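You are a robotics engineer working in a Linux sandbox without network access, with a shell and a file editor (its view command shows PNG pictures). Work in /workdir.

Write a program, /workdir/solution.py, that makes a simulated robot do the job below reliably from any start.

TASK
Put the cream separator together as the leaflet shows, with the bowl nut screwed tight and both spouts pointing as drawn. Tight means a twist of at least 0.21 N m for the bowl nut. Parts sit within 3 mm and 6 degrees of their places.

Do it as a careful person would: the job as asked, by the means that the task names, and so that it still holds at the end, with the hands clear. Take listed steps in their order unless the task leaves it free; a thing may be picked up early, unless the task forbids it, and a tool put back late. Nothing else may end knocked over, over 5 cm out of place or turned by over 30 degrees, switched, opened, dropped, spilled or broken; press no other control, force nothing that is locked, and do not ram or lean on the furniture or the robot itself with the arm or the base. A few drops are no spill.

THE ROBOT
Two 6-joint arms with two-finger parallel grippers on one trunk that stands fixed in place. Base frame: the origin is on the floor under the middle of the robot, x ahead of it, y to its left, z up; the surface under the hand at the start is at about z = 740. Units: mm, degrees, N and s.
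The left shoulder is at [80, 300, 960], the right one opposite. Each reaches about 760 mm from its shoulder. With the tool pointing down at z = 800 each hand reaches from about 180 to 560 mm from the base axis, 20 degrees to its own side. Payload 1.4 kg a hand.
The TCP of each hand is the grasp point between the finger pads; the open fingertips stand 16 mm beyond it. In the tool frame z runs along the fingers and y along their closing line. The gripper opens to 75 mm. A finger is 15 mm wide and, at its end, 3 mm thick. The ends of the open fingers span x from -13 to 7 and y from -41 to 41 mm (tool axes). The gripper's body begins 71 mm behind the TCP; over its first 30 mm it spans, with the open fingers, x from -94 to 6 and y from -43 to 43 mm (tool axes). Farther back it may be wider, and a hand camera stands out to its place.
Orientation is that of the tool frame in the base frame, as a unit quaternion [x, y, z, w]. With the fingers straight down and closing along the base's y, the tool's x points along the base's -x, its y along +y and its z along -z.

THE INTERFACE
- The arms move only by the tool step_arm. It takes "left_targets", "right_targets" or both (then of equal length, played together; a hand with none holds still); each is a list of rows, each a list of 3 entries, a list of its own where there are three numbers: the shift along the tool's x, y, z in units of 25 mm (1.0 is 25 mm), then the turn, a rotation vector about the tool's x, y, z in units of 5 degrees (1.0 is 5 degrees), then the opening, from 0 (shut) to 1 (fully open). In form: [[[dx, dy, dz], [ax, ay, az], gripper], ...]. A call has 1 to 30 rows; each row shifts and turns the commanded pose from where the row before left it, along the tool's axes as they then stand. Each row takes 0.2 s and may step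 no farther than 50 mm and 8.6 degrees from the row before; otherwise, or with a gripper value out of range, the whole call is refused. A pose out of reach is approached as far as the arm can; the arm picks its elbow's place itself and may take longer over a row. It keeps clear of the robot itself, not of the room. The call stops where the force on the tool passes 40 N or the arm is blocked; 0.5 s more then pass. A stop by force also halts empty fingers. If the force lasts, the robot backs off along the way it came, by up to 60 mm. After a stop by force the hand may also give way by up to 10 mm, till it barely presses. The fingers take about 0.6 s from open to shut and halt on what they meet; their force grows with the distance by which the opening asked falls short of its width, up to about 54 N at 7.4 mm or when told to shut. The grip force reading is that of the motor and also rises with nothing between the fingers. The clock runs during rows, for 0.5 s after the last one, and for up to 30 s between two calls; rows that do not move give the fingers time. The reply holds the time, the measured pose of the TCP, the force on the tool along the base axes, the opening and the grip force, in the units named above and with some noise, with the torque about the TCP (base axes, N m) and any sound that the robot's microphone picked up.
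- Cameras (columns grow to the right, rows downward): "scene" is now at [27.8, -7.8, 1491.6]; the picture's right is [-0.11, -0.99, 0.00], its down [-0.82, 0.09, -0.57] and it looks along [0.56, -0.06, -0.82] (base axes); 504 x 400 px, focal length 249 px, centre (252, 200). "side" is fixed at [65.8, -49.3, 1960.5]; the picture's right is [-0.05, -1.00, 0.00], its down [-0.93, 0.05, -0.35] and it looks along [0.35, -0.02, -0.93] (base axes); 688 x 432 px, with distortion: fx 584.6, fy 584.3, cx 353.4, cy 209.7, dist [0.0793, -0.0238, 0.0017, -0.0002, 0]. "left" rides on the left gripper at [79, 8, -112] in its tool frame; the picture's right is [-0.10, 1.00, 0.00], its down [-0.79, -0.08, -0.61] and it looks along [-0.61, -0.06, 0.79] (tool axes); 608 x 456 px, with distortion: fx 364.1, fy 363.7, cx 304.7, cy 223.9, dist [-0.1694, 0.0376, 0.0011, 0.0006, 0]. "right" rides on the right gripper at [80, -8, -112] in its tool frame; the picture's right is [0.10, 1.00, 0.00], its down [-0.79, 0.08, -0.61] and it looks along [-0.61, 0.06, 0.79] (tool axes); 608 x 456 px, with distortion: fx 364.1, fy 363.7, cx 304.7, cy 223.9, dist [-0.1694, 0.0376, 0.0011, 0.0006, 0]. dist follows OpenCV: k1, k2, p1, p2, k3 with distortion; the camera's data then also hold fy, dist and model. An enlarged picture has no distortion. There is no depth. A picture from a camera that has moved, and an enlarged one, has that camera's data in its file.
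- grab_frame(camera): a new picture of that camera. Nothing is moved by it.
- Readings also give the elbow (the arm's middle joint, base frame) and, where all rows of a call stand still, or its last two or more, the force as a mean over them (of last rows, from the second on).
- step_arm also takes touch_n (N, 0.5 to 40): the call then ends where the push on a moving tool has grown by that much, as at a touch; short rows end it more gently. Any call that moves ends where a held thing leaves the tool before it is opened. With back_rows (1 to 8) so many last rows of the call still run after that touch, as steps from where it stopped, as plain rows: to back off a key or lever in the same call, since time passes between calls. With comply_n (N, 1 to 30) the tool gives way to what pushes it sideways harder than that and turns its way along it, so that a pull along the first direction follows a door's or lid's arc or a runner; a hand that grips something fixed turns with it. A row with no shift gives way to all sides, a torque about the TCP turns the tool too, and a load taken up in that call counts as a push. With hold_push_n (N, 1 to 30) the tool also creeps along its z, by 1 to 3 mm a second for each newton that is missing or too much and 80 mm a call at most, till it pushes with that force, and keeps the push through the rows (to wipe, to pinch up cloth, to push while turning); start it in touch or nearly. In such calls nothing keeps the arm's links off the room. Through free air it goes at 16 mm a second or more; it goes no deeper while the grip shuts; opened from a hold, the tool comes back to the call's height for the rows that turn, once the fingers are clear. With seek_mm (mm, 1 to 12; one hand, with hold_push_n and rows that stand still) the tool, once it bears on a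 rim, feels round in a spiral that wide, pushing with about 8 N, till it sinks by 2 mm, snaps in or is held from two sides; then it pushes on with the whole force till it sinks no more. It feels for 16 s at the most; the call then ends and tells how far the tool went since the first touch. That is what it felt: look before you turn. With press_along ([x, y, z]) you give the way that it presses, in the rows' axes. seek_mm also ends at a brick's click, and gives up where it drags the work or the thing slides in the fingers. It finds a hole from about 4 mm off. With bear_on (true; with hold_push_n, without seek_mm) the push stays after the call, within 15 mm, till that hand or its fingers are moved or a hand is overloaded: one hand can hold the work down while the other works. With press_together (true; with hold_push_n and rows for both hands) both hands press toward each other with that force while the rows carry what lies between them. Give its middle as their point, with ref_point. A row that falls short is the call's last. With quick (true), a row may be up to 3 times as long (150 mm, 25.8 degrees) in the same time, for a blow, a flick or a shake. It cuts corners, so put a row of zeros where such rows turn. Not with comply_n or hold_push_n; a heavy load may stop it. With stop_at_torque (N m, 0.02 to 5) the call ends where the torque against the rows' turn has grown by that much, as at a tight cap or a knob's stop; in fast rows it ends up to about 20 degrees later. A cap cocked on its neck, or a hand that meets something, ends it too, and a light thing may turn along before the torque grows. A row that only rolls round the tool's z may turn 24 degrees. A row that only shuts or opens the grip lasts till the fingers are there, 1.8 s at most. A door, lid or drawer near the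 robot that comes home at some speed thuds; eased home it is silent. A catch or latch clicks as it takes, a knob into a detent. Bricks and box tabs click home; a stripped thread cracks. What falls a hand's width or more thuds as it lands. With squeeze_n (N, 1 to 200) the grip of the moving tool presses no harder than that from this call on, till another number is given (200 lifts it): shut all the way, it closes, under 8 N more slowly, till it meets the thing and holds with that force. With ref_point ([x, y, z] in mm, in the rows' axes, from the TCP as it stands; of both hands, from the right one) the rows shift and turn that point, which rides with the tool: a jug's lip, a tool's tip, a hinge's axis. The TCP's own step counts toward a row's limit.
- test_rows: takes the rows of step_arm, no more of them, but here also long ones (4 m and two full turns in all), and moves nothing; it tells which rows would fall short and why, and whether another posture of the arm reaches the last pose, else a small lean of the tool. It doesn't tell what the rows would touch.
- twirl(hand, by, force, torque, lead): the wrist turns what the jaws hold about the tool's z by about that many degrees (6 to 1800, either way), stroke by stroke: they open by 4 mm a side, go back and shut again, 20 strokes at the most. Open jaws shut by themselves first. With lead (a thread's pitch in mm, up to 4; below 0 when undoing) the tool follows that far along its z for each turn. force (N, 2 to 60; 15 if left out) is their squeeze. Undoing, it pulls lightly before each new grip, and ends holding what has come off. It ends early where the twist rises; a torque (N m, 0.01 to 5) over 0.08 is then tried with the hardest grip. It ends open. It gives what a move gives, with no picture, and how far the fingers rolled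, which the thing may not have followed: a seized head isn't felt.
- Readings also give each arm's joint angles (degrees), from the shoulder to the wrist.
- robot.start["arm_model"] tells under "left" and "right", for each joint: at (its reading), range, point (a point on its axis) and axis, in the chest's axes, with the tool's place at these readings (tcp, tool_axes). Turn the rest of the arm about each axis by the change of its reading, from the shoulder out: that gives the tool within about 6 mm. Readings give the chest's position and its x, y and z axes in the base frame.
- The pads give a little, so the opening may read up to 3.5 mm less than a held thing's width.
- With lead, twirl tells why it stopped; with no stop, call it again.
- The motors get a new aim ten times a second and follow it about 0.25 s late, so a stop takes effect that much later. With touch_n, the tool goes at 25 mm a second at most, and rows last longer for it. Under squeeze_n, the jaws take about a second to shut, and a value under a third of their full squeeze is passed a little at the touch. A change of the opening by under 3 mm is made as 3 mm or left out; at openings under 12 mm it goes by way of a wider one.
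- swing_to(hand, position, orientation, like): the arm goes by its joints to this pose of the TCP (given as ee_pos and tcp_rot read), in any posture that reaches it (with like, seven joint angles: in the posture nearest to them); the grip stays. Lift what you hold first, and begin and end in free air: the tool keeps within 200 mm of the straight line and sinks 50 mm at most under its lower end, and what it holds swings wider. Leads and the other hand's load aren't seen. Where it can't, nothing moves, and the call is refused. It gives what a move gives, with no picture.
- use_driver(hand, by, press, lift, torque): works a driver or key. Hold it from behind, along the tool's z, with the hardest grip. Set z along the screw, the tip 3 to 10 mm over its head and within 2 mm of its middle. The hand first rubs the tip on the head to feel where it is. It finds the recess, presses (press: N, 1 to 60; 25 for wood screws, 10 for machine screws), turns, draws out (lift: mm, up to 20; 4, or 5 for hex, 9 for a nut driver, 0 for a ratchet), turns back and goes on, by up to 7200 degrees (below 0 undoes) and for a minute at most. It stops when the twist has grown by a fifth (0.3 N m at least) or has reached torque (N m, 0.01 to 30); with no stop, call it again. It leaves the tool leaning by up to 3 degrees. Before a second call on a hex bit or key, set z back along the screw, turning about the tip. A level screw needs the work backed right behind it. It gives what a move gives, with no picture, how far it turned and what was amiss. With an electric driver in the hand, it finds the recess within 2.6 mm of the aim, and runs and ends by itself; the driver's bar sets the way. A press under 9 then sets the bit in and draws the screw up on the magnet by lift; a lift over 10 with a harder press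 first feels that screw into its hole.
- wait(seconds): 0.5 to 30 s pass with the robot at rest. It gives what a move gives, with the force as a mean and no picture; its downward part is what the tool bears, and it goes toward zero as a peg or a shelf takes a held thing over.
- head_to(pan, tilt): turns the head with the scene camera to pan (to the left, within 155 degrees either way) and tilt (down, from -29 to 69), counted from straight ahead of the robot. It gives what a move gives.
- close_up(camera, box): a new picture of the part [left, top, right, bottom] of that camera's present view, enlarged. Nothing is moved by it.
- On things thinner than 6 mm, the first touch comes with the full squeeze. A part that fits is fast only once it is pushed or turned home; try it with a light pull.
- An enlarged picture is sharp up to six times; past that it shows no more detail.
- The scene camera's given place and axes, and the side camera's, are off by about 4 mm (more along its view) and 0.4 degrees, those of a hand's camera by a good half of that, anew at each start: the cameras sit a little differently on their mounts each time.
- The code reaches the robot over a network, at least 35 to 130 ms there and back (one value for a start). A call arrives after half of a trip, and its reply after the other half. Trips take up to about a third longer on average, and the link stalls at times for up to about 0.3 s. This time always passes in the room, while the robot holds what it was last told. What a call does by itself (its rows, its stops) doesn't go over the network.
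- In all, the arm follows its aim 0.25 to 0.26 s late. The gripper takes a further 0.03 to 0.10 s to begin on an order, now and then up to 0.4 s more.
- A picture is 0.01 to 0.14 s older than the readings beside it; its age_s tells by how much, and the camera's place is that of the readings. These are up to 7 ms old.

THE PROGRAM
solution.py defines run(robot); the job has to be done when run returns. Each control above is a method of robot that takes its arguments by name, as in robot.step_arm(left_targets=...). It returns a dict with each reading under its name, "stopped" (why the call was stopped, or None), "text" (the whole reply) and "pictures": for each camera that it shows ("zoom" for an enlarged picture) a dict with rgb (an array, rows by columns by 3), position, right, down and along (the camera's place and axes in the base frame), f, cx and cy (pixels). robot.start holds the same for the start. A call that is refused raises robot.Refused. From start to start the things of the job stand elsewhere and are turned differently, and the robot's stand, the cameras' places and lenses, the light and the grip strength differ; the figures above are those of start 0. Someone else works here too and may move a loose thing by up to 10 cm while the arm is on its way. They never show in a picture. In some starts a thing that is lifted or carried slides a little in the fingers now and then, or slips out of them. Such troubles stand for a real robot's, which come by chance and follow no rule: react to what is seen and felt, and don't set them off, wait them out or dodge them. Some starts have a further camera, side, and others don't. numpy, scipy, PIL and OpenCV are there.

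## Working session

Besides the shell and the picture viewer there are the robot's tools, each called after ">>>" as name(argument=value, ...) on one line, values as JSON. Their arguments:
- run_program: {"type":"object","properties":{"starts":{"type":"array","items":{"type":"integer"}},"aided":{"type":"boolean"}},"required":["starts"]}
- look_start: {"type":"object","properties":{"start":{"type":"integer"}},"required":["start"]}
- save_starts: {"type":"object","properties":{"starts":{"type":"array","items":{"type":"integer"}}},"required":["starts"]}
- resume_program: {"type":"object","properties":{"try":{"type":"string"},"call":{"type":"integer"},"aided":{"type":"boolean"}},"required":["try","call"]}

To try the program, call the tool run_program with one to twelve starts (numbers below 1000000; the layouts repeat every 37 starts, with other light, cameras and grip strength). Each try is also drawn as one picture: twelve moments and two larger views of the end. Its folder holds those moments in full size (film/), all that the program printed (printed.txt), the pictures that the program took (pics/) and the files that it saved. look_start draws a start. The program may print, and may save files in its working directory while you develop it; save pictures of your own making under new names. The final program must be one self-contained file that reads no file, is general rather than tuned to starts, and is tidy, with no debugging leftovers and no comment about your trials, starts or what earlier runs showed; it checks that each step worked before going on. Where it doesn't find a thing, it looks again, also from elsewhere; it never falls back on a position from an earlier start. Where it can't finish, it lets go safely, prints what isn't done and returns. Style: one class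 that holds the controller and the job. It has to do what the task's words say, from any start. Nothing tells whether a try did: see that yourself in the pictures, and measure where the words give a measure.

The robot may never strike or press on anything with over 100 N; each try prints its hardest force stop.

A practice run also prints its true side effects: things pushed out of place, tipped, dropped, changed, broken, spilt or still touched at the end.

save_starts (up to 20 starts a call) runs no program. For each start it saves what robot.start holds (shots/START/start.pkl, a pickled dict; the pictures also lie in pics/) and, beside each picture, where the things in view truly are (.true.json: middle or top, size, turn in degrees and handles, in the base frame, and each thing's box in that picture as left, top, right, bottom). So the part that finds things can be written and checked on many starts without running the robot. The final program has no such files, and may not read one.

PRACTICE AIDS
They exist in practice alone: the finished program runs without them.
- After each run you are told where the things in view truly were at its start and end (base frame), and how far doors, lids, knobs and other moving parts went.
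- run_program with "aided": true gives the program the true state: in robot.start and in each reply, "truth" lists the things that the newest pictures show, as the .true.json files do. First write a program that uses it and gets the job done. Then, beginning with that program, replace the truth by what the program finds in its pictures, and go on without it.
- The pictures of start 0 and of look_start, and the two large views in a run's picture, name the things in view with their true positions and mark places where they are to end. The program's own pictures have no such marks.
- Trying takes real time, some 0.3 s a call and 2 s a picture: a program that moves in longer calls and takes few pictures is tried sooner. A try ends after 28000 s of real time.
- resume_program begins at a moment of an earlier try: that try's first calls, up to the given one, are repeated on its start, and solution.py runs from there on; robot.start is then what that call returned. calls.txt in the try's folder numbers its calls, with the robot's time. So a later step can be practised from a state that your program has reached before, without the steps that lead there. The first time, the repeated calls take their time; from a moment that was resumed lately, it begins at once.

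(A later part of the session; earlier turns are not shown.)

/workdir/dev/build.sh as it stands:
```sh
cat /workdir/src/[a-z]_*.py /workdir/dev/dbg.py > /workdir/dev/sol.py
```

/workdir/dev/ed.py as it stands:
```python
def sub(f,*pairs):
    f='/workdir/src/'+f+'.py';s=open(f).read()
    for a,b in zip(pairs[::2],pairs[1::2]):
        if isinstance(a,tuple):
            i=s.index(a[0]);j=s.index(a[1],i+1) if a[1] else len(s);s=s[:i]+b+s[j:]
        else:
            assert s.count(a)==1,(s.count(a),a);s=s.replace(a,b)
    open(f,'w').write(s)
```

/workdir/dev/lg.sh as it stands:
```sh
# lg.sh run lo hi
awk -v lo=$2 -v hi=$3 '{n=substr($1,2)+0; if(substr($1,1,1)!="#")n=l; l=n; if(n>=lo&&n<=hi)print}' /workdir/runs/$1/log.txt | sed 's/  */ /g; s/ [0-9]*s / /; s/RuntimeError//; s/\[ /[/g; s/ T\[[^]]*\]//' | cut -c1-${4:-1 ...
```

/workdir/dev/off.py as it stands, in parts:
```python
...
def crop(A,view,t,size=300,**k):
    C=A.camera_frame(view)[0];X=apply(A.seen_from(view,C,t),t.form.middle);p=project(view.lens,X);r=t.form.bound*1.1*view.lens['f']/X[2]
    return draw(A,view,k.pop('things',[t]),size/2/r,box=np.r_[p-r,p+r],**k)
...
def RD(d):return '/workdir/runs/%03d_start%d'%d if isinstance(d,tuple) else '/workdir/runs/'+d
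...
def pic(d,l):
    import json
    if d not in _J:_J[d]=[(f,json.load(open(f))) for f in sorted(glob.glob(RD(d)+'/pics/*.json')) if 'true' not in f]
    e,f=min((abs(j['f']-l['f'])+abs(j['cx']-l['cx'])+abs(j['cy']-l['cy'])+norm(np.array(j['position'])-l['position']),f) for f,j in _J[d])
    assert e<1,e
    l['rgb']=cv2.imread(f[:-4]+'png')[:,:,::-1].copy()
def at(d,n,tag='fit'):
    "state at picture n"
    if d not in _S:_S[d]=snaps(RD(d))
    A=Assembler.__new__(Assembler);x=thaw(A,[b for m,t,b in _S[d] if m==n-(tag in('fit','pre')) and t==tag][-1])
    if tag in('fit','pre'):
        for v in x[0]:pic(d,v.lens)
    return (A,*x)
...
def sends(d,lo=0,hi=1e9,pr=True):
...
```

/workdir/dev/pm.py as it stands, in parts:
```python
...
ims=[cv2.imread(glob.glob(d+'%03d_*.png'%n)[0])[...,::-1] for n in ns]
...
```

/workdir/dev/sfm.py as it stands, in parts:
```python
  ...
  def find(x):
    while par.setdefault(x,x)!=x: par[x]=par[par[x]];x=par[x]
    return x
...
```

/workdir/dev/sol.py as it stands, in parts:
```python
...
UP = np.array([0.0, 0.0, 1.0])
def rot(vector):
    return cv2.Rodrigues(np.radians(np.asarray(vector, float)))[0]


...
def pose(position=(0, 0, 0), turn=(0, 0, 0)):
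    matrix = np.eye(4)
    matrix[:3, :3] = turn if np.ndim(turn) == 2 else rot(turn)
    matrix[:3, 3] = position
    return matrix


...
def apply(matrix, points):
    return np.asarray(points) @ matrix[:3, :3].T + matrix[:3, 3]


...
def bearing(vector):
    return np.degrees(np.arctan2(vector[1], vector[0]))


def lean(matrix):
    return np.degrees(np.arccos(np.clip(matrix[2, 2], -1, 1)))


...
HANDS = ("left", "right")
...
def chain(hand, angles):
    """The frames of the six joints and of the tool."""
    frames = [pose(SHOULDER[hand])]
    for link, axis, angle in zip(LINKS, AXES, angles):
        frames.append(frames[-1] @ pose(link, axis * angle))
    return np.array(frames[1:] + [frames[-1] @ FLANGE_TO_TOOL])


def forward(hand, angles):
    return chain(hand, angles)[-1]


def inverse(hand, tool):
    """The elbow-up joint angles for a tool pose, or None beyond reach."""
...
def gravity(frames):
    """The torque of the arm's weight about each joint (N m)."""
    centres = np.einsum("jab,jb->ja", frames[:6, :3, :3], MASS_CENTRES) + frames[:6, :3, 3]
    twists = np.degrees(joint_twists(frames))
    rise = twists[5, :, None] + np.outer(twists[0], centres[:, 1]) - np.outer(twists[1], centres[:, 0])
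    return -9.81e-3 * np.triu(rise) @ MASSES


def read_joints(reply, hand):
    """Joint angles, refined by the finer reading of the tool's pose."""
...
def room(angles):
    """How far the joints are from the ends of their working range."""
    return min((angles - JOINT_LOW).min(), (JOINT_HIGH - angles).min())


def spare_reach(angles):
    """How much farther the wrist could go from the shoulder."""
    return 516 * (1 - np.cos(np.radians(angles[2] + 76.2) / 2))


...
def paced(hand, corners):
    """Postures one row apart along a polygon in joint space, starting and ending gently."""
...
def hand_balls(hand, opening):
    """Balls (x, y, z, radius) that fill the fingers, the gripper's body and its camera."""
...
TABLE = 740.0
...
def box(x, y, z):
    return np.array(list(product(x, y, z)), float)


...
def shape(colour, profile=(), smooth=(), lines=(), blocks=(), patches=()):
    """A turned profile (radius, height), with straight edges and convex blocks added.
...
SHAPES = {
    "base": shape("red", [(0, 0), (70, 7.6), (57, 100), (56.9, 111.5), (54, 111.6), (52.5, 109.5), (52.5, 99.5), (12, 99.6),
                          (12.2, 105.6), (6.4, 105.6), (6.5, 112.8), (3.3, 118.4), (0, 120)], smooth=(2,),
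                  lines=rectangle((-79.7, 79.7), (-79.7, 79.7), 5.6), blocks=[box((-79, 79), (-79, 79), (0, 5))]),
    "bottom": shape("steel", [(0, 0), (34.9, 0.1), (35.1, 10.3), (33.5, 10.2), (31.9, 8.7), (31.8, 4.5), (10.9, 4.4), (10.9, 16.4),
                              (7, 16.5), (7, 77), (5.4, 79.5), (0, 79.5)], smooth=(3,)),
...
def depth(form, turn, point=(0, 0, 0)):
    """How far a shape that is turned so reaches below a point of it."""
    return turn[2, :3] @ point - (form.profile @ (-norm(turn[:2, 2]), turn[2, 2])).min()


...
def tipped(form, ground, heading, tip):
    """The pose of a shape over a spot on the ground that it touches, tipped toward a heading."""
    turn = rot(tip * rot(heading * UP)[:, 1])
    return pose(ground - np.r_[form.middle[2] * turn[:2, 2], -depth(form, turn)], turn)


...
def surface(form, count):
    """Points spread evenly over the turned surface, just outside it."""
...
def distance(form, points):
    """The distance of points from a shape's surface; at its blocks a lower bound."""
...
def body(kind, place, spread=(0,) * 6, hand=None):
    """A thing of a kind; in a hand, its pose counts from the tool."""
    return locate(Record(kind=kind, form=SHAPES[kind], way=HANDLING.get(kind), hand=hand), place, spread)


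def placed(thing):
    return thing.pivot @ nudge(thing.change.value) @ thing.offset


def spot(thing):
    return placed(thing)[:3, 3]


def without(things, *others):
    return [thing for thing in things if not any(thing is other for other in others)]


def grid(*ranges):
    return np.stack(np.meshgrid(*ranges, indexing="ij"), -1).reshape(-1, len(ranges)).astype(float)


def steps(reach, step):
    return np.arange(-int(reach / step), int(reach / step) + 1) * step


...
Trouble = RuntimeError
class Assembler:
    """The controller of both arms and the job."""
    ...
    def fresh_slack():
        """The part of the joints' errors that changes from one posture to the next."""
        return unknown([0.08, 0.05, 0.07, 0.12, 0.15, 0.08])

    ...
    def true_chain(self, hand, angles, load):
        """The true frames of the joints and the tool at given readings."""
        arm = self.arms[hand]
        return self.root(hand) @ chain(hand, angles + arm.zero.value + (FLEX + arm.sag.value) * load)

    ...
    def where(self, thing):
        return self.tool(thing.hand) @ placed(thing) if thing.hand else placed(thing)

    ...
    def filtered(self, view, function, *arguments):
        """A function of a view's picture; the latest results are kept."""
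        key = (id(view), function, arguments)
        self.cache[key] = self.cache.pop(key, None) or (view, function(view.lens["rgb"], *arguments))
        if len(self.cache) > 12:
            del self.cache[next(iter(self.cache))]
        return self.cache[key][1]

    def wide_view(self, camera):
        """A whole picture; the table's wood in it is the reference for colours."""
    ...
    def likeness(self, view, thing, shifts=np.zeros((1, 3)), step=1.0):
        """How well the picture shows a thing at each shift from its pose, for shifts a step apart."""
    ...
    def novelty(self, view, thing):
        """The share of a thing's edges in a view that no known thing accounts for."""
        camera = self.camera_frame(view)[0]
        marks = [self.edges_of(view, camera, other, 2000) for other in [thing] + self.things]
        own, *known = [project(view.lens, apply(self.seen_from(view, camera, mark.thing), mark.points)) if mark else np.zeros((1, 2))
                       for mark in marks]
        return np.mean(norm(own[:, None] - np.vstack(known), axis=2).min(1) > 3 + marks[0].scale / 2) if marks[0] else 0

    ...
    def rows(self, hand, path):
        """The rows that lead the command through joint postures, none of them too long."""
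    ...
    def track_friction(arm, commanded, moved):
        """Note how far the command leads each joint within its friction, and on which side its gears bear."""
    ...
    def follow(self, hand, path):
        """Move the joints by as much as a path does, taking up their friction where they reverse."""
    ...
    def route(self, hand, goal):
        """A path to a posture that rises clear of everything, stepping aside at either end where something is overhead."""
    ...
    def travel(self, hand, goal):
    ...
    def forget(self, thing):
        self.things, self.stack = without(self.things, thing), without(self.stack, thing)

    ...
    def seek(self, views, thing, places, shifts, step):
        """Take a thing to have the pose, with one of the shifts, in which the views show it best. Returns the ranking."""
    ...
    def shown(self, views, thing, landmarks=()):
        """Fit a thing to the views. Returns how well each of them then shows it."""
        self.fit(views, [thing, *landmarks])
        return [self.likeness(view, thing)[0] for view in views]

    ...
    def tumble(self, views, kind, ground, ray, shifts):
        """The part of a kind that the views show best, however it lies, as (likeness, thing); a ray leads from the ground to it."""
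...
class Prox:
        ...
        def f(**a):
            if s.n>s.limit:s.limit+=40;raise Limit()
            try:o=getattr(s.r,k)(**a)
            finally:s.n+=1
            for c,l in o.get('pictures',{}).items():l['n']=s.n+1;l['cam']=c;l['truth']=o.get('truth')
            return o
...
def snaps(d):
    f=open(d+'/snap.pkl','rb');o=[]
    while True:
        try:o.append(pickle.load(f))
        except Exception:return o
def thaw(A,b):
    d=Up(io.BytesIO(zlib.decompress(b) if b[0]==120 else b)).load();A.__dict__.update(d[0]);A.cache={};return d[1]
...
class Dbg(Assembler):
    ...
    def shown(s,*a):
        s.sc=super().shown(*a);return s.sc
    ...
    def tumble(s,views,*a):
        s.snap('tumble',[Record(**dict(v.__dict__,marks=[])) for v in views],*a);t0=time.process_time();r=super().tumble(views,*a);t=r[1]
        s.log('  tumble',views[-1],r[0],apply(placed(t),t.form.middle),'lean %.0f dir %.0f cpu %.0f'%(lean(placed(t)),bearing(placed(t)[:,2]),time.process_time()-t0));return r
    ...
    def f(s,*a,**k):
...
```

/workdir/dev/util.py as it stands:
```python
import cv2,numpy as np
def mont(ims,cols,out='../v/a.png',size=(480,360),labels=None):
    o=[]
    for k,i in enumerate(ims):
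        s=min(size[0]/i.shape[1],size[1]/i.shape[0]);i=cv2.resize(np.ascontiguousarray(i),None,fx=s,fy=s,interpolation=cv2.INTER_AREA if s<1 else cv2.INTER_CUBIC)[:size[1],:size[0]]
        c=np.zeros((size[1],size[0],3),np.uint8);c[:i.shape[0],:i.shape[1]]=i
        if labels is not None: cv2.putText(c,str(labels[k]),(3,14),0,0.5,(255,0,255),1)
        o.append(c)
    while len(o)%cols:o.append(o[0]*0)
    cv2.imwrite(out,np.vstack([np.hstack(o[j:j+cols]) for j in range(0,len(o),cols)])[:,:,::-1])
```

```bash
cd /workdir/dev; NB=1 python - <<E
from off import *
A,V,t=at((34,41),332);print(A.reply['text'][:1500]);print([k for k in A.reply if not k.startswith(('left','right'))])
A,V,t=at((34,41),284)
S={x[0]:x for x in sends((34,41),pr=False)}
for n in (285,291,300,306):
    q=S[n][7];fr=chain('left',q);B=hand_balls('left',66);P=apply(fr[-1],B[:,:3])
    print(n,q,[ (f.kind,(distance(f.form,apply(inv(placed(f)),P))-B[:,3]).min().round(0),B[(distance(f.form,apply(inv(placed(f)),P))-B[:,3]).argmin()]) for f in A.fixtures[::2]],fr[2,:3,3],fr[3,:3,3],fr[4,:3,3])
# how near did other sends get to the fixtures
for s in (37,39,41,42,43,44,45,46,47,48,49,50):
    m=[]
    for x in sends((34,s),pr=False):
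        if s==41 and x[0]>280:break
        h,q=x[2],x[7];B=hand_balls(h,x[10]);P=apply(forward(h,q),B[:,:3]);r=x[6][-1]-q
        m.append([(distance(f.form,apply(inv(placed(f)),P))-B[:,3]).min() for f in A.fixtures]+[-abs(r[:3]).max()*(norm(x[8])<6),x[0]])
    m=np.array(m);print(s,m.min(0)[:4].round(1),m[m[:,3].argmin(),4])
E
```

```text
time_s: 550.6
left_ee_pos: [381.3, -128.9, 1019.2]
left_tcp_rot: [0.627, 0.719, -0.205, 0.219]
left_ft_force: [0.0, 0.4, -0.2]
left_ft_torque: [0.01, 0.0, 0.01]
left_opening: 14.0
left_grip_force: 0.1
left_joint angles: [49.4, 55.5, 0.0, 15.9, 78.8, 71.0, -27.7]
left_elbow: [214.1, 120.2, 1110.0]
right_ee_pos: [329.5, -137.4, 1144.5]
right_tcp_rot: [0.063, 0.953, 0.114, 0.275]
right_ft_force: [0.1, -0.4, 2.1]
right_ft_torque: [0.01, 0.01, 0.04]
right_opening: 50.4
right_grip_force: 15.2
right_joint angles: [29.8, -4.4, 0.0, 73.9, 76.4, 96.4, 35.5]
right_elbow: [60.2, -300.0, 1222.9]
right hand out of reach, approached as far as the arm can: row 1 (row 1: the arm would meet the other arm; short by 8.0 mm and 0.0 degrees)
right joints allow a turn about the tool's z of: [80.0, 0.0]
chest position: [-0.0, 0.1, 960.0]
chest axes: [[1.0, 0.0, 0.0], [0.0, 1.0, 0.0], [0.0, 0.0, 1.0]]
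head pan, tilt: [-0.1, 58.1]
['stopped', 'text', 'time_s', 'chest position', 'chest axes', 'head pan, tilt', 'truth', 'pictures']
285 [-71.58  51.16 -21.19 -61.58 -11.4  -15.08] [('stand', np.float64(0.0), array([ -0.38, -39.88, -28.  ,   6.88])), ('shoulder', np.float64(16.0), array([-80.61, -44.8 , -52.  ,  11.79]))] [ 131.31   85.93 1125.56] [ 207.86 -143.86 1055.13] [ 220.12 -180.66  992.1 ]
291 [-71.6   51.61 -22.01 -61.82 -11.79 -14.69] [('stand', np.float64(0.0), array([ -0.38, -39.88, -28.  ,   6.88])), ('shoulder', np.float64(16.0), array([-80.61, -44.8 , -52.  ,  11.79]))] [ 131.61   84.68 1123.96] [ 208.2  -145.59 1055.15] [ 220.66 -183.03  992.55]
300 [-66.22  55.07 -15.22 -74.6  -37.59 -42.29] [('stand', np.float64(0.0), array([-47.12, -39.88, -28.  ,   6.88])), ('shoulder', np.float64(28.0), array([-80.61, -44.8 , -52.  ,  11.79]))] [ 155.35   83.64 1111.17] [ 246.72 -123.65 1000.24] [ 263.73 -162.25  939.44]
306 [-71.66  50.45 -20.87 -61.59 -12.   -14.91] [('stand', np.float64(-2.0), array([ -0.38, -39.88, -28.  ,   6.88])), ('shoulder', np.float64(14.0), array([-80.61, -44.8 , -52.  ,  11.79]))] [ 130.33   87.79 1128.1 ] [ 206.67 -142.58 1059.34] [ 219.01 -179.81  996.59]
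37 [16.5 50.6 41.9 -2.5] 344.0
39 [35.9 85.6 49.  -2. ] 668.0
41 [ 9.1 72.  21.5 -4. ] 17.0
42 [22.5 77.  41.6 -6.1] 17.0
43 [ 5.9 43.9 31.2 -2. ] 217.0
44 [ 1.  74.1 40.5 -2.3] 896.0
45 [ 3.2 51.8 11.9 -2.1] 19.0
46 [ 15.   33.5  42.1 -42.2] 953.0
47 [20.1 45.1 40.3 -2.3] 17.0
48 [18.  72.9 41.4 -3.6] 17.0
49 [  5.5 117.   21.7  -2.5] 140.0
50 [ 24.5  44.1  46.2 -50. ] 521.0
```

```bash
cd /workdir/dev; NB=1 python - <<E
from off import *
g=lambda v,k=0:' '.join('%.*f'%(k,x) for x in v)
for s in (41,42,48):
  for n,ins,h,c0,a0,pl,path,a1,F,T,op,held in sends((34,s),pr=False):
    if n<=2 and s==42 or n in(15,17,19):print(s,n,h[0],len(path),'from',g(a0),'cmd',g(path[-1]),'| res',g(path[-1]-a1,1),'| p',g(forward(h,a1)[:3,3]),'minspare %.1f room %.1f'%(min(map(spare_reach,path)),min(map(room,path))))
import collections
for s in (37,39,42,43,44,45,46,47,48,49,50):
    o=set();sp=[]
    for m,tag,b in snaps(RD((34,s))):
        b=zlib.decompress(b);i=b.find(b'out of reach')
        if i>0:o.add((m,b[i+48:i+150].split(b'\n')[0]))
    S=sends((34,s),pr=False)
    print(s,sorted(o)[:3],[(x[0],round(float(min(map(spare_reach,x[6]))),1)) for x in S if min(map(spare_reach,x[6]))<4][:8],[(x[0],abs(x[6][-1]-x[7]).max().round().item()) for x in S if len(x[6])>8 and abs(x[6][-1]-x[7]).max()>3])
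E
```

```text
41 15 l 17 from 31 4 -10 -16 -42 -75 cmd -47 20 -5 -34 0 0 | res -0.2 0.7 -0.5 0.2 0.4 0.5 | p 335 9 962 minspare 85.2 room 11.6
41 17 l 14 from -47 20 -5 -35 -0 -0 cmd -66 66 -69 -9 -17 -55 | res -0.0 2.5 -4.0 2.2 -0.6 -0.4 | p 266 -186 901 minspare 0.9 room 3.5
41 19 l 16 from -66 64 -66 -11 -16 -55 cmd -64 56 -49 -28 -1 33 | res 0.3 -0.5 -0.9 0.5 0.4 0.4 | p 270 -196 893 minspare 2.4 room 6.0
42 1 l 15 from -41 10 -3 -7 -0 40 cmd 31 3 -10 -16 -42 -75 | res 0.4 -0.3 0.0 -0.3 -0.8 -0.8 | p 400 411 1097 minspare 83.1 room 2.4
42 2 l 1 from 31 4 -10 -16 -41 -74 cmd 31 3 -10 -16 -42 -75 | res 0.1 -0.3 0.0 -0.5 -0.0 0.2 | p 400 411 1097 minspare 83.1 room 11.1
42 15 l 14 from 31 4 -10 -16 -42 -75 cmd -35 14 4 -37 0 0 | res -0.1 1.1 -0.5 0.4 0.2 0.5 | p 367 85 964 minspare 85.4 room 12.1
42 17 l 14 from -35 13 4 -38 0 -0 cmd -69 65 -67 -19 -1 34 | res -0.1 3.4 -6.1 3.1 -0.1 0.2 | p 238 -222 900 minspare 1.8 room 14.1
42 19 l 13 from -68 62 -61 -22 -1 34 cmd -65 49 -35 -50 0 -35 | res 0.4 -1.4 1.2 -0.7 0.0 -0.0 | p 325 -220 912 minspare 5.3 room 18.1
48 15 l 14 from 31 4 -10 -16 -42 -75 cmd -35 11 6 -37 0 0 | res -0.3 0.8 -0.2 -0.0 0.6 0.5 | p 357 94 967 minspare 85.6 room 11.8
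48 17 l 15 from -35 10 7 -37 -0 -0 cmd -70 67 -68 -35 0 0 | res -0.2 2.2 -3.6 1.8 0.1 -0.2 | p 276 -272 907 minspare 1.4 room 16.1
48 19 l 10 from -69 65 -64 -37 0 1 cmd -65 44 -31 -28 33 30 | res 0.3 -1.1 0.7 0.4 0.6 0.2 | p 325 -108 918 minspare 3.5 room 21.1
37 [] [(21, 3.0), (25, 2.9), (505, 3.7), (561, 2.7)] []
39 [] [(25, 3.9), (523, 2.5), (1051, 1.5), (1082, 1.9), (1092, 3.1)] []
42 [] [(17, 1.8), (101, 1.7), (446, 3.8)] [(17, 6.0)]
43 [] [(446, 3.8)] []
44 [] [(19, 2.0), (21, 3.3), (44, 3.3), (401, 0.9)] []
45 [] [(49, 2.1)] []
46 [] [(394, 3.4)] [(953, 42.0)]
47 [] [(21, 0.7), (23, 2.1)] []
48 [] [(17, 1.4), (19, 3.5), (1021, 3.3)] [(17, 4.0)]
49 [] [(148, 2.4), (528, 3.9)] []
50 [] [(21, 0.8), (611, 3.6), (625, 3.9), (626, 1.4), (628, 1.7)] [(21, 6.0), (521, 50.0), (611, 4.0), (630, 3.0)]
```

```bash
cd /workdir/dev; sh lg.sh 034_start50 519 662 | grep -vE 'work_fingers|recover' | cut -c1-125 | head -90
```

```text
#520 see hood pic521 0.53 [-14.7 -398.1 11.9] lean [3.2 -0.5] d [1.4 -0.1 -0.2] 0
#520 put_on hood r t35 s0 h-10 y50 c1.1
#521 !! put_on ('stopped in row 5 (right hand): the held thing left the tool; the commanded pose is now the measured one')
#523 search hood
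#527 stack [-0. 0.1 -0.1] [-1.1 1. 0.3]
#527 see hood pic528 0.06 0.06 [-0.3 -0.2 113.5] lean [1. -0.3]
#536 tumble pic529 0.47 [587.8 -334.1 772.8] lean 138 dir -19 cpu 7
#536 tumble pic529 0.06 [410.8 32.3 919.5] lean 28 dir 179 cpu 7
#536 tumble pic529 0.00 [448.6 -353.7 769.8] lean 4 dir -63 cpu 6
#536 tumble pic529 0.00 [620.2 -27.1 770.1] lean 1 dir -1 cpu 7
#536 tumble pic529 0.45 [559.5 -320.2 770.3] lean 179 dir -15 cpu 7
#536 tumble pic529 0.39 [556.5 -320.4 770.2] lean 178 dir -151 cpu 6
#536 inspect pic529 hood
#540 tumble pic541 0.22 [563.6 -320.7 803.3] lean 151 dir -2 cpu 7
#540 inspect pic529 hood
#544 tumble pic545 0.48 [562.2 -321.5 764.5] lean 179 dir -152 cpu 5
#544 plan hood -> r t-120 s0 h30 y-70 c46.1 relay [504.7 -392.3 771.4] lean 90
#544 grip hood r t-120 s0 h30 y-70 c46.1 relay [504.7 -392.3 771.4] lean 90
#546 see hood pic547 0.21 [129.7 -343.6 53.8] lean [1.6 -0.1] d [17.2 14.3 0.1] 2
#546 !! grip ('it is not where it was expected')
#548 search hood
#552 stack [0. 0. -0.] [-0.8 1. 0.6]
#552 see hood pic553 0.06 0.05 [-0.2 0.3 113.8] lean [0.4 -0.6]
#561 tumble pic554 0.46 [559.9 -320.4 769.9] lean 179 dir -16 cpu 5
#561 tumble pic554 0.05 [410.9 40.2 912.5] lean 149 dir 56 cpu 6
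#561 tumble pic554 0.46 [559.8 -320.4 770. ] lean 179 dir -17 cpu 5
#561 tumble pic554 0.00 [448.3 -350.5 769.7] lean 3 dir -82 cpu 5
#561 tumble pic554 0.00 [619.9 -26. 770.1] lean 2 dir 10 cpu 4
#561 tumble pic554 0.46 [557.8 -319.1 772.4] lean 179 dir -10 cpu 5
#561 inspect pic554 hood
#565 tumble pic566 0.56 [560.5 -320.4 768. ] lean 180 dir 41 cpu 6
#565 plan hood -> r t-120 s0 h60 y-79 c46.3 relay [504.7 -392.3 771.4] lean 90
#565 grip hood r t-120 s0 h60 y-79 c46.3 relay [504.7 -392.3 771.4] lean 90
#567 see hood pic568 0.52 [110.8 -357.1 57.7] lean [0.1 0.1] d [0.4 -0. 0.5] 0
#569 settle 1 [0.2 1.2 -0.2] [0.2 0. 0. ]
#570 settle 0 [-0.4 0.2 -0.2] [-0.1 -0.1 0. ]
#574 see hood pic575 0.58 [107.6 -356.6 80.4] lean [-1. 0.9] d [0.6 -0.1 1.7] 1
#574 set_aside hood r t-120 s0 h60 y-79 c46.3 relay [504.7 -392.3 771.4] lean 90
#576 see hood pic577 0.51 [58.5 -430.4 73.8] lean [9.5 56.5] d [0. 0.1 -0.1] 0
#577 settle 0 [0.1 -0.4 1. ] [0.1 -0.2 0.1]
#577 lower hood [504.7 -392.3 771.4]
#578 at [53.3 -428.1 45.5] lean [10.1 56.4] F[0.7 -0.5 -0.7] o62.0
#579 at [54.6 -428.4 38.5] lean [9.9 56.4] F[3.4 -1.7 -1.6] o62.0
#580 at [51.7 -427.4 33.7] lean [10. 56.4] F[0.6 -0.7 -0.4] o62.0
#581 at [55.9 -429.5 34.8] lean [9.9 56.4] F[-0.1 1.4 -0.8] o62.0
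#582 at [56.1 -429.9 32.2] lean [10.1 56.4] F[0.1 -0.3 1.2] o62.0
#583 at [55.3 -428.7 31.8] lean [10.1 56.4] F[-2. 1.5 -1. ] o62.0
#584 lower -> True
#584 let_go hood
#587 search hood
#598 tumble pic591 0.39 [495.3 -366.8 772.6] lean 167 dir -97 cpu 4
#598 tumble pic591 0.06 [411. 40.3 912.7] lean 148 dir 56 cpu 4
#598 tumble pic591 0.22 [484.4 -360.5 772.8] lean 166 dir -164 cpu 4
#598 tumble pic591 0.00 [619.6 -26. 770.1] lean 1 dir 57 cpu 4
#598 tumble pic591 0.18 [493.2 -345.7 774.1] lean 151 dir 21 cpu 4
#598 tumble pic591 0.23 [514.6 -384.1 767.2] lean 116 dir -45 cpu 4
#598 inspect pic591 hood
#602 tumble pic603 0.18 [497.1 -368.8 768. ] lean 162 dir -151 cpu 4
#602 inspect pic591 hood
#606 tumble pic607 0.11 [508.5 -377. 779.1] lean 90 dir -72 cpu 6
#606 inspect pic591 hood
#610 tumble pic611 0.61 [671.1 -455.2 780.6] lean 121 dir -3 cpu 5
#610 plan hood -> r t160 s0 h-30 y-55 c64.2 cr relay [504.7 -334.8 771.4] lean 90
#610 grip hood r t160 s0 h-30 y-55 c64.2 cr relay [504.7 -334.8 771.4] lean 90
#612 see hood pic613 0.42 [208.3 -497.1 55.7] lean [49.4 -1.6] d [12.2 -6.7 -0. ] 1
#612 !! grip ('it has been moved')
#614 plan hood -> r t165 s0 h-15 y-68 c66.6 cr relay [504.7 -334.8 771.4] lean 90
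#614 grip hood r t165 s0 h-15 y-68 c66.6 cr relay [504.7 -334.8 771.4] lean 90
#616 see hood pic617 0.52 [219.8 -501.3 55.8] lean [51.3 -0.6] d [11.4 -4.3 0.1] 4
#616 !! grip ('it has been moved')
#618 plan hood -> r t165 s0 h-10 y-72 c66.4 cr relay [504.7 -334.8 771.4] lean 90
#618 grip hood r t165 s0 h-10 y-72 c66.4 cr relay [504.7 -334.8 771.4] lean 90
#620 see hood pic621 0.50 [225.6 -506.9 55.8] lean [51.1 -6.5] d [5.8 -5.6 -0. ] 6
#623 settle 2 [5.3 1.6 9. ] [0. -0.9 0.7]
#623 !! grip ('the hand is held back')
#625 plan hood -> r t165 s0 h-20 y-70 c69.0 cr relay [504.7 -334.8 771.4] lean 90
#625 grip hood r t165 s0 h-20 y-70 c69.0 cr relay [504.7 -334.8 771.4] lean 90
#627 see hood pic628 0.23 [243.8 -515.1 55.6] lean [51.8 -3.5] d [18.2 -8.2 -0.2] 3
#627 !! grip ('it is not where it was expected')
#629 search hood
#640 tumble pic633 0.39 [495. -366.7 772.6] lean 167 dir -96 cpu 6
#640 tumble pic633 0.60 [743.5 -477.8 773.6] lean 134 dir -36 cpu 6
#640 tumble pic633 0.50 [750.5 -496. 769.3] lean 111 dir -60 cpu 4
#640 tumble pic633 0.28 [732.6 -173.9 770.1] lean 94 dir -9 cpu 5
#640 tumble pic633 0.27 [718.1 -157.2 773.9] lean 134 dir -24 cpu 6
#640 tumble pic633 0.16 [650.9 -311.8 783. ] lean 46 dir -13 cpu 7
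#640 inspect pic633 hood
#644 tumble pic645 0.60 [743.2 -475.6 774.9] lean 132 dir -5 cpu 5
#644 !! plan ('there is no way to grip it')
#644 plan hood -> EXC
```

```bash
cd /workdir/dev; ls ../runs/034_start50/*.png; cat pm.py; NB=1 python - <<E
from off import *
d=(34,50);ims=[];lab=[]
for f in ('first','table598','table640'):
    im=cv2.imread(RD(d)+'/%s.png'%f)[...,::-1];h,w=im.shape[:2];ims.append(im[:int(h*.62),int(w*.6):].copy());lab.append(f)
S=snaps(RD(d))
for m in (602,606,610):
    A=Assembler.__new__(Assembler);x=thaw(A,[b for n,t,b in S if n==m and t=='tumble'][-1])
    for v in x[0][1:]:pic(d,v.lens);ims.append(v.lens['rgb'][::-1,::-1].copy());lab.append(str(m))
mont(ims,3,size=(500,375),labels=lab)
E
```

```text
../runs/034_start50/film.png
../runs/034_start50/first.png
../runs/034_start50/table536.png
../runs/034_start50/table561.png
../runs/034_start50/table598.png
../runs/034_start50/table640.png
import cv2,glob,sys
from util import mont
d='/workdir/runs/%s/pics/'%sys.argv[1]
ns=eval(sys.argv[2])
ims=[cv2.imread(glob.glob(d+'%03d_*.png'%n)[0])[...,::-1] for n in ns]
k=int(sys.argv[3]) if len(sys.argv)>3 else 4
mont(ims,k,size=(1520//k,1140//k),labels=ns)
```

View /workdir/v/a.png

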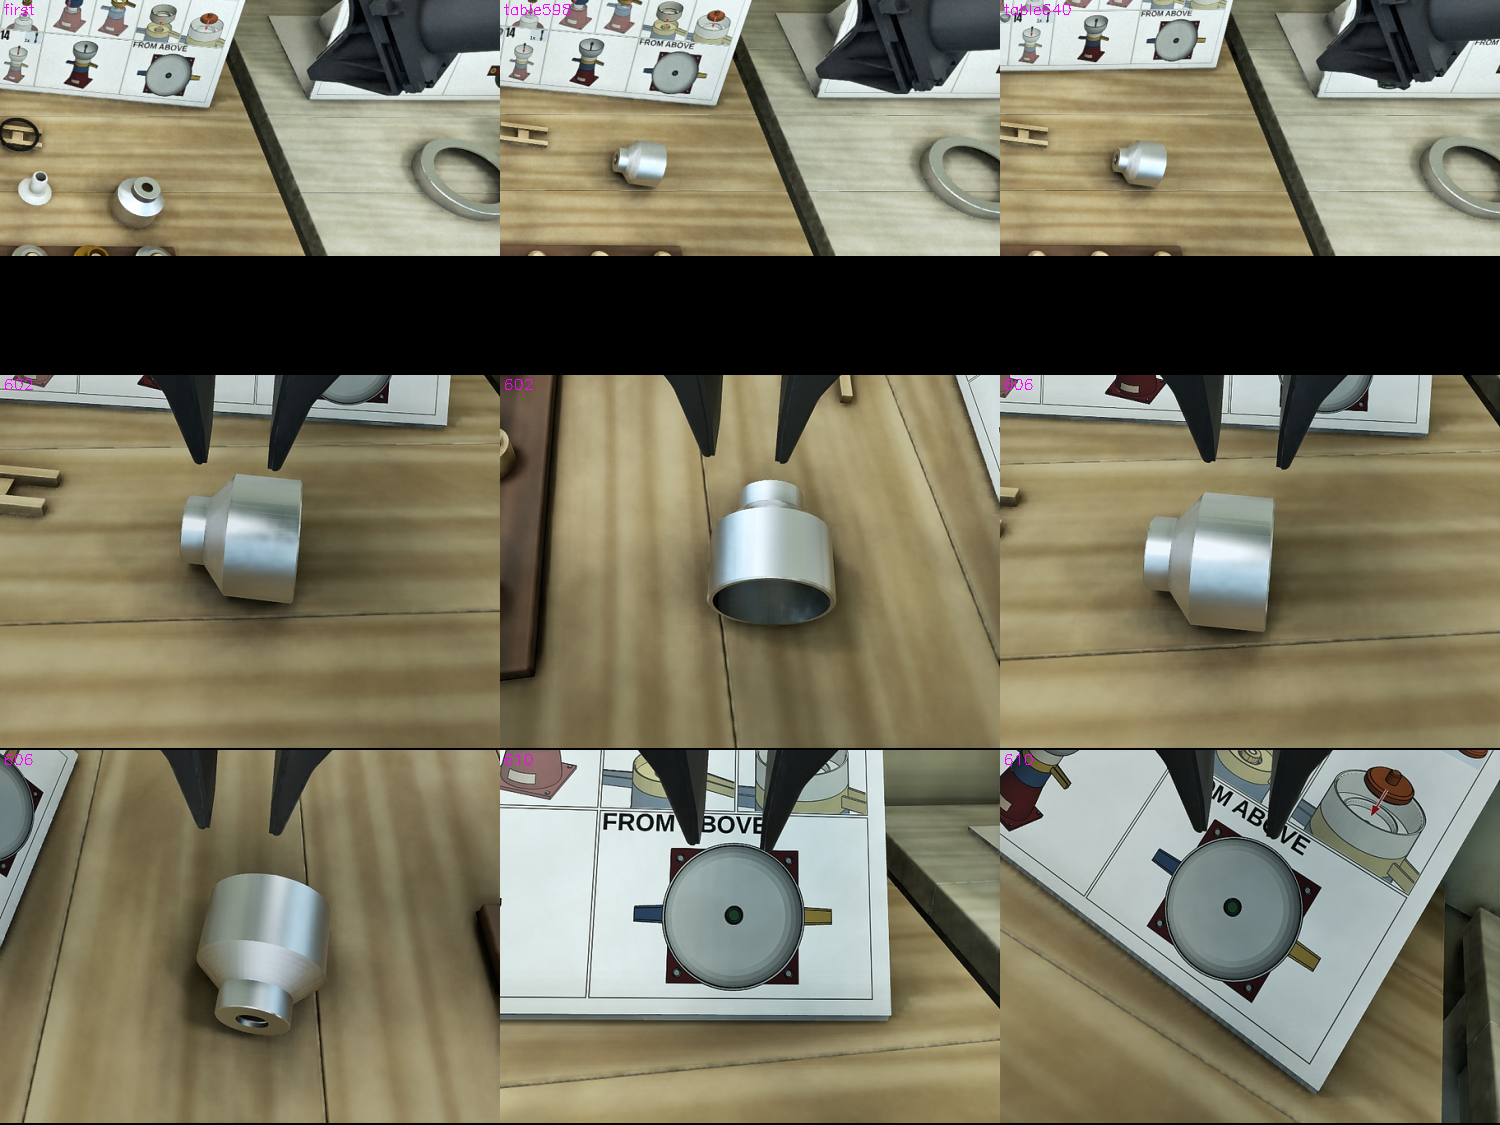

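```bash
cd /workdir/dev; cat > tb.py <<'E'
from off import *
def tum(d,m,i=-1):
    A=Assembler.__new__(Assembler);x=thaw(A,[b for n,t,b in snaps(RD(d)) if n==m and t=='tumble'][i])
    A.first_view.lens['rgb']=cv2.imread(RD(d)+'/first.png')[...,::-1].copy()
    for v in x[0]:
        if v.lens['f']==900:v.lens['rgb']=cv2.imread(max((f for f in glob.glob(RD(d)+'/table*.png') if int(f.split('table')[1][:-4])<=m),key=lambda f:int(f.split('table')[1][:-4])))[...,::-1].copy()
        else:pic(d,v.lens)
    return (A,*x)
E
NB=1 python - <<E
from tb import *
ims=[]
for m in (602,606):
    A,V,kind,ground,ray,shifts=tum((34,50),m)
    print(ground,ray)
    t=body('hood',tipped(SHAPES['hood'],np.array([508,-372,740.]),80,90),(12,12,12,8,8,8))
    A.seek(V,t,[tipped(SHAPES['hood'],np.array([508,-372,740.]),a,90) for a in range(60,110,5)],grid(steps(15,2),steps(15,2),[0]),3)
    print(np.round(A.shown(V,t),2),apply(placed(t),t.form.middle),lean(placed(t)),bearing(placed(t)[:,2]),[A.novelty(v,t) for v in V],[A.likeness(v,t,step=4.3)[0].round(2) for v in V])
    ims+=[crop(A,v,t) for v in V]
A,V,kind,ground,ray,shifts=tum((34,50),598,0)
s,t=A.tumble(V,kind,ground,ray,shifts);print(s,ground,shifts.max());ims.append(crop(A,V[0],t))
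f=A.filtered(V[0],colour_field,'steel',V[0].wood,False);v=Record(**vars(V[0]));v.lens=dict(v.lens,rgb=np.uint8(255*np.dstack([f]*3)));ims.append(crop(A,v,t))
mont(ims,4,size=(300,300))
E
```

```text
[ 516.87 -383.47  740.  ] [-0.51  0.39  0.77]
[0.34 0.44 0.31] [ 506.74 -365.43  769.47] 89.9612366433642 79.18739336499948 [np.float64(1.0), np.float64(1.0), np.float64(1.0)] [np.float32(0.31), np.float32(0.41), np.float32(0.59)]
[ 533.12 -398.44  740.  ] [-0.52  0.4   0.76]
[0.34 0.45 0.4 ] [ 507.2  -363.8   770.45] 89.8664382206721 79.79279369910861 [np.float64(1.0), np.float64(1.0), np.float64(1.0)] [np.float32(0.31), np.float32(0.42), np.float32(0.41)]
0.39032888412475586 [ 528.22 -387.13  740.76] 28.44636278253435
```

View /workdir/v/a.png

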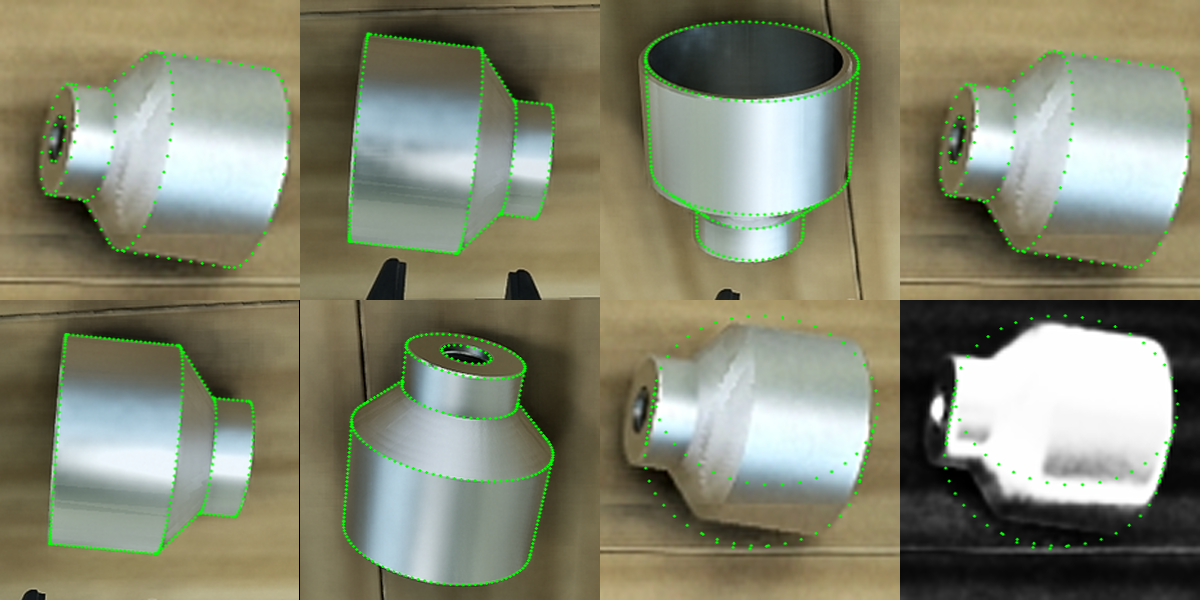

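```bash
cd /workdir/dev; grep -B1 'left the tool' ../runs/0{2[4-9],3}*/log.txt | grep -v 'left the tool' | grep -v '^--' | sed 's/  */ /g; s/..\/runs\///; s/.log.txt//' | cut -c1-80; sh lg.sh 034_start44 424 448; NB=1 python -c "
from off import *
sends((34,44),428,437)"; cat r4.py
```

```text
024_start20-#468 638s work_fingers right 0 15 -> 29.20
024_start22-#130 248s settle 2 [ 0.4 -0.6 0.3] [-0. -0.1 0.3]
024_start23-#228 356s see ring pic229 0.30 0.31 [ -4. -2.3 117.9] lean [-0.7 2.1
024_start26-#79 180s put_on bottom r t25 s0 h0 y70 c0.5
024_start3-#565 774s TEXT ['heard: thud']
025_start1-#235 403s set_aside neck l t-130 s0 h100 y45 c43.9 relay [475.3 295. 
026_start30-#171 293s settle 1 [ 0.1 -0.1 0.4] [-0. 0.2 -0. ]
027_start29-#749 975s sweep right 60.68 0.01 -> 0.42 F[3.3 2.4 1.8] T[-0.03, 0.0
027_start29- raise Trouble(self.reply["stopped"])
029_start33-#74 201s put_on bottom r t25 s0 h10 y50 c0.5
034_start46-#952 1321s put_on chamber l t25 s1 h-10 y-0 c0.6
034_start50-#520 757s put_on hood r t35 s0 h-10 y50 c1.1
#424 work_fingers left 66 -> 65.80
#428 stack [1.1 0.6 -0.1] [0.1 -0.1 -0. ]
#428 see disc pic429 0.61 0.67 [-0.1 0.9 142. ] lean [0.1 -0.1]
#428 accept disc -> True
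#428 install neck
#428 plan neck -> r t15 s0 h-10 y40 c1.7
#428 grip neck r t15 s0 h-10 y40 c1.7
#430 work_fingers left 14.00 -> 13.70
#432 see neck pic433 0.82 [-73.7 -327.4 23. ] lean [0. 0.] d [-1.1 -0.6 -0. ] 0
#433 settle 0 [-0.5 -0.2 0. ] [0.1 0.1 0.4]
#434 settle 0 [0.4 -0.4 -0.1] [0.1 0.1 -0. ]
#435 !! work_fingers ('stopped in row 1 (right hand): the force on the tool passed its limit at 40 N (the readings are from after the stop);
#435 work_fingers right 0 18 -> EXC
#435 recover neck
#436 work_fingers right 45 -> 45.10
#437 plan neck -> r t20 s0 h-70 y110 c2.4
#437 grip neck r t20 s0 h-70 y110 c2.4
#439 see neck pic440 0.76 [-72.4 -327.2 23. ] lean [0. -0.] d [1.3 0.2 0. ] 0
#440 settle 0 [-0.2 -1.2 0.5] [-0. -0.2 0.1]
#441 settle 0 [0.5 -0.2 0.5] [-0. -0.3 -0. ]
#443 work_fingers right 0 18 -> 26.00
#445 see neck pic446 0.76 [-73.1 -328.2 43.1] lean [0.8 -0.5] d [0.7 -0.7 0.1] 0
#445 put_on neck r t20 s0 h-70 y110 c2.4
#446 align neck r t20 s0 h-70 y110 c2.4 188
#448 stack [-1.6 -0.5 -0.4] [-0. 0.9 0.3]
#448 see neck pic449 0.52 0.69 [0.6 -1.2 199.6] lean [0.5 -0.2] d [-0.1 0.3 -0.4] 1
429 gri 18 dc 75.3 -21.9 -1.1 30.4 -35.9 -76.0 | res -0.0 -1.1 0.1 0.3 -0.3 -0.2 | p 406.6 407.5 1086.4 | F -0 -0 -0
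430 wor 1 dc 0.0 0.0 0.0 0.0 0.0 0.0 | res -0.0 -0.6 0.1 0.2 -0.3 -0.2 | p 406.0 407.2 1087.8 | F 1 0 0
431 gri 14 dc 12.7 4.8 46.5 -38.6 -42.6 -70.3 | res 0.4 0.3 0.6 -0.4 -0.7 -0.7 | p 318.7 -391.9 840.0 | F -0 0 0
433 gri 5 dc 0.4 7.5 2.8 -9.9 -0.4 -0.2 | res 0.3 0.3 0.5 -0.2 -0.3 -0.0 | p 325.1 -392.7 796.0 | F 0 -2 1
434 gri 4 dc -0.2 3.3 1.5 -4.7 0.5 0.8 | res 0.2 0.5 0.3 -0.0 0.0 0.3 | p 323.7 -392.9 776.0 | F -0 -0 -0
435 wor 1 dc 0.0 0.0 0.0 0.0 0.0 0.0 | res 0.1 0.6 0.5 -0.4 0.1 0.3 | p 323.9 -393.1 777.2 | F 0 -0 -1
436 wor 1 dc 0.0 0.0 0.0 0.0 0.0 0.0 | res -0.1 -0.0 0.1 -0.4 0.0 0.1 | p 323.1 -392.3 777.3 | F -2 -0 -1
437 rec 4 dc -0.0 -3.8 -1.8 4.9 -0.0 0.0 | res 0.0 -0.8 -0.0 -0.5 0.0 0.1 | p 322.7 -392.7 796.6 | F -0 -0 -1
class Done(Exception):pass
class Sab(Dbg):
    def put_on(s,t,plan):
        h=t.hand
        if not s.dropped:
            s.dropped=True;T=s.tool(h);rng=s.rng
            for i in range(200):
                g=T.copy();g[:3,3]+=unit((spot(s.base)-T[:3,3])*(1,1,0))*rng.uniform(0,60)+np.r_[rng.normal(0,25,2),0];g[2,3]=max(g[2,3],TABLE+t.form.height+rng.uniform(45,85))
                g=g@pose(turn=(rng.uniform(-20,20),rng.choice([-1,1])*rng.uniform(*TILT),0));q=s.solve(h,g)
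                if q is not None and room(q)>2 and s.clearance(h,[q],75,t)>15:break
            s.travel(h,q);s.log('SABOTAGE',t,s.where(t),lean(s.where(t)));s.forget(t);s.work_fingers(h,t.way.opening);s.snap('dropped',t.kind);raise Trouble('dropped')
        if FULL:return super().put_on(t,plan)
        s.travel(h,s.solve(h,s.goal(t,plan,t.way.stops[0]+10)@inv(placed(t))));s.align(t,plan,t.way.stops[0]);s.log('RECOVERED',t)
        p=Record(place=pose(s.home[:3,3],yaw(s.where(t))*UP),fitting=False)
        try:s.revise(t,p);s.set_aside(t,p)
        except Trouble:s.forget(t);s.work_fingers(h,70)
        raise Done()
def run(robot):
    A=Sab(robot,RES[1] if RES else 0);kinds=list(KINDS)
    if RES:
        A.__dict__.update(resume(robot,*RES).__dict__)
    else:A.survey();A.rng=np.random.default_rng(int(spot(A.base)[0]*100))
    for i,k in enumerate(kinds):
        A.robot.limit=A.robot.n+(LIM if 'LIM' in globals() else 260)
        try:
            if not(RES and i==0):
                A.dropped=FULL and k=='disc' and i not in(3,6);A.tried=[];A.home=placed(A.next_part(k))
            A.install(k)
        except Done:pass
        except Exception:
            A.log('FAILED',k,traceback.format_exc()[-600:])
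            if FULL:break
            A.robot.limit=1e9
            for h in HANDS:
                if A.held(h):A.forget(A.held(h));A.work_fingers(h,70)
    A.robot.limit=1e9;A.clear_hands();A.snap('end')
```

```bash
cd /workdir/dev; python - <<'E'
from ed import sub
sub('g_move',('        frames = np.array([self.true_chain(hand, angles, gravity','    def rows('),'''        balls = hand_balls(hand, opening)
        if load is not None:
            skin = apply(placed(load), np.vstack([surface(load.form, int(5 * load.form.radius)), *load.form.blocks]))
            balls = np.r_[balls, np.c_[skin, np.zeros(len(skin))]]
        as_read = [chain(hand, angles) for angles in path]
        true = [self.true_chain(hand, angles, gravity(frames)) for angles, frames in zip(path, as_read)]
        radii, gaps = np.tile(np.r_[balls[:, 3], 45], (len(path), 1)), np.full((len(path), len(balls) + 1), 40.0)
        # The robot keeps clear of itself by its readings.
        for chains, things in ((as_read, self.fixtures), (true, without(self.things, *map(self.held, HANDS), *ignore))):
            points = np.array([np.r_[apply(frames[-1], balls[:, :3]), frames[3:4, :3, 3]] for frames in chains])
            for thing in things:
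                local = apply(inv(placed(thing)), points)
                near = norm(local - thing.form.middle, axis=2) < thing.form.bound + radii + gaps
                if near.any():
                    gaps[near] = np.minimum(gaps[near], distance(thing.form, local[near]) - radii[near])
        return np.minimum(gaps, np.where(radii > 5, points[..., 2] - radii - TABLE, 40)).min(1)

''',
('''            if self.reply["stopped"]:
                break''','    @staticmethod\n    def track_friction'),'''            stopped, short = self.reply["stopped"], "out of reach" in self.reply["text"]
            if stopped or short:
                break
        arm.angles, arm.command = read_joints(self.reply, hand), np.array(path[-1])
        self.track_friction(arm, np.diff([before, *path], axis=0), arm.angles - start)
        if stopped or short:
            arm.command, arm.play = arm.angles.copy(), np.zeros(6)
        if stopped and "left the tool" in stopped:
            self.forget(self.held(hand))
        if stopped or short and norm((forward(hand, path[-1]) - forward(hand, arm.angles))[:3, 3]) > 8:
            raise Trouble(stopped or "the arm fell short")

''',
'''        arm = self.arms[hand]
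        self.follow(hand, self.route(hand, goal))
        arm.slack = self.fresh_slack()
''','''        arm, path = self.arms[hand], self.route(hand, goal)
        arm.slack = self.fresh_slack()
        self.follow(hand, path)
''')
sub('a_geo',('def lifted(','def paced('),'''def as_easy(other, angles):
    """Whether another posture is well within the arm's range, or at least as far as this one."""
    return other is not None and room(other) > min(room(angles), 0) - 0.1 and spare_reach(other) > min(spare_reach(angles), 8) - 0.1


def lifted(hand, angles, height, stiffness):
    """A like posture with the tool at least so high, drawn in or, the less the stiffer, tipped up as needed."""
    tool, outward = forward(hand, angles), rot(angles[0] * UP)
    for pull, tip in sorted(product(range(0, 250, 30), range(0, 50, 8)), key=lambda pair: pair[0] + stiffness * pair[1]):
        position = tool[:3, 3] + max(0, height - tool[2, 3]) * UP - pull * outward[:, 0]
        higher = inverse(hand, pose(position, rot(-tip * outward[:, 1]) @ tool[:3, :3]))
        if as_easy(higher, angles):
            return higher
    return angles


def shifted(hand, angles, shift):
    """A like posture with the tool shifted, if there is one."""
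    other = inverse(hand, pose(shift) @ forward(hand, angles))
    return other if as_easy(other, angles) else angles


''')
sub('f_find','room(angles) > 2 and angles[2] < 55 and tool[2, 3] > TABLE + 150','room(angles) > 2 and abs(angles[2]) < 56 and tool[2, 3] > TABLE + 150',
'''                self.travel(hand, angles)
                view = self.wide_view(hand)''','''                with suppress(Trouble):
                    self.travel(hand, angles)
                view = self.wide_view(hand)''')
sub('b_shapes','box((-100, 169), (-429, 429), (700, 854))','box((-100, 170), (-430, 430), (700, 855))')
sub('j_job','''            finds.append((score * (spot(thing)[2] - depth(form, placed(thing)) > TABLE - 5), thing))''',
'''            old = lean(placed(thing)) > 10 and self.likeness(self.first_view, thing, grid(steps(2, 1), steps(2, 1), [0])).max() > 0.7 * score
            finds.append((score * (not old and spot(thing)[2] - depth(form, placed(thing)) > TABLE - 5), thing))''',
'''        score, thing = self.tumble(views, kind, middle - ray * drop / ray[2], ray, np.outer(range(-3, 60, 3), ray))
        if score > 0.33''','''        step = max(3, guess.form.bound / 10)
        shifts = grid(step * steps(4, 1), step * steps(4, 1), np.arange(-3, 60, step)) @ np.r_[np.eye(2, 3), [ray]]
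        score, thing = self.tumble(views, kind, middle - ray * drop / ray[2], ray, shifts)
        if score > 0.3''')
E
python - <<E
from tb import *
for m in (540,544,565,602,606,610):
    A,V,kind,ground,ray,shifts=tum((34,50),m);t0=time.time()
    step = max(3, SHAPES[kind].bound / 10)
    shifts = grid(step * steps(4, 1), step * steps(4, 1), np.arange(-3, 60, step)) @ np.r_[np.eye(2, 3), [ray]]
    s,t=A.tumble(V,kind,ground,ray,shifts);print(m,round(s,2),apply(placed(t),t.form.middle),round(lean(placed(t))),round(bearing(placed(t)[:,2])),[A.likeness(v,t)[0].round(2) for v in V],round(time.time()-t0))
E
```

```text
540 0.29 [ 568.78 -321.67  771.03] 168 -6 [np.float32(0.23), np.float32(0.28), np.float32(0.22)] 9
544 0.49 [ 560.89 -319.7   767.6 ] 178 99 [np.float32(0.44), np.float32(0.42), np.float32(0.54)] 8
565 0.56 [ 560.51 -320.38  768.14] 180 43 [np.float32(0.46), np.float32(0.6), np.float32(0.62)] 8
602 0.41 [ 507.57 -365.36  769.28] 89 80 [np.float32(0.32), np.float32(0.44), np.float32(0.37)] 7
606 0.4 [ 507.3  -363.86  770.29] 90 80 [np.float32(0.3), np.float32(0.03), np.float32(0.05)] 7
610 0.0 [ 677.49 -458.24  770.57] 132 -15 [np.float32(0.42), np.float32(0.47), np.float32(0.48)] 7
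```

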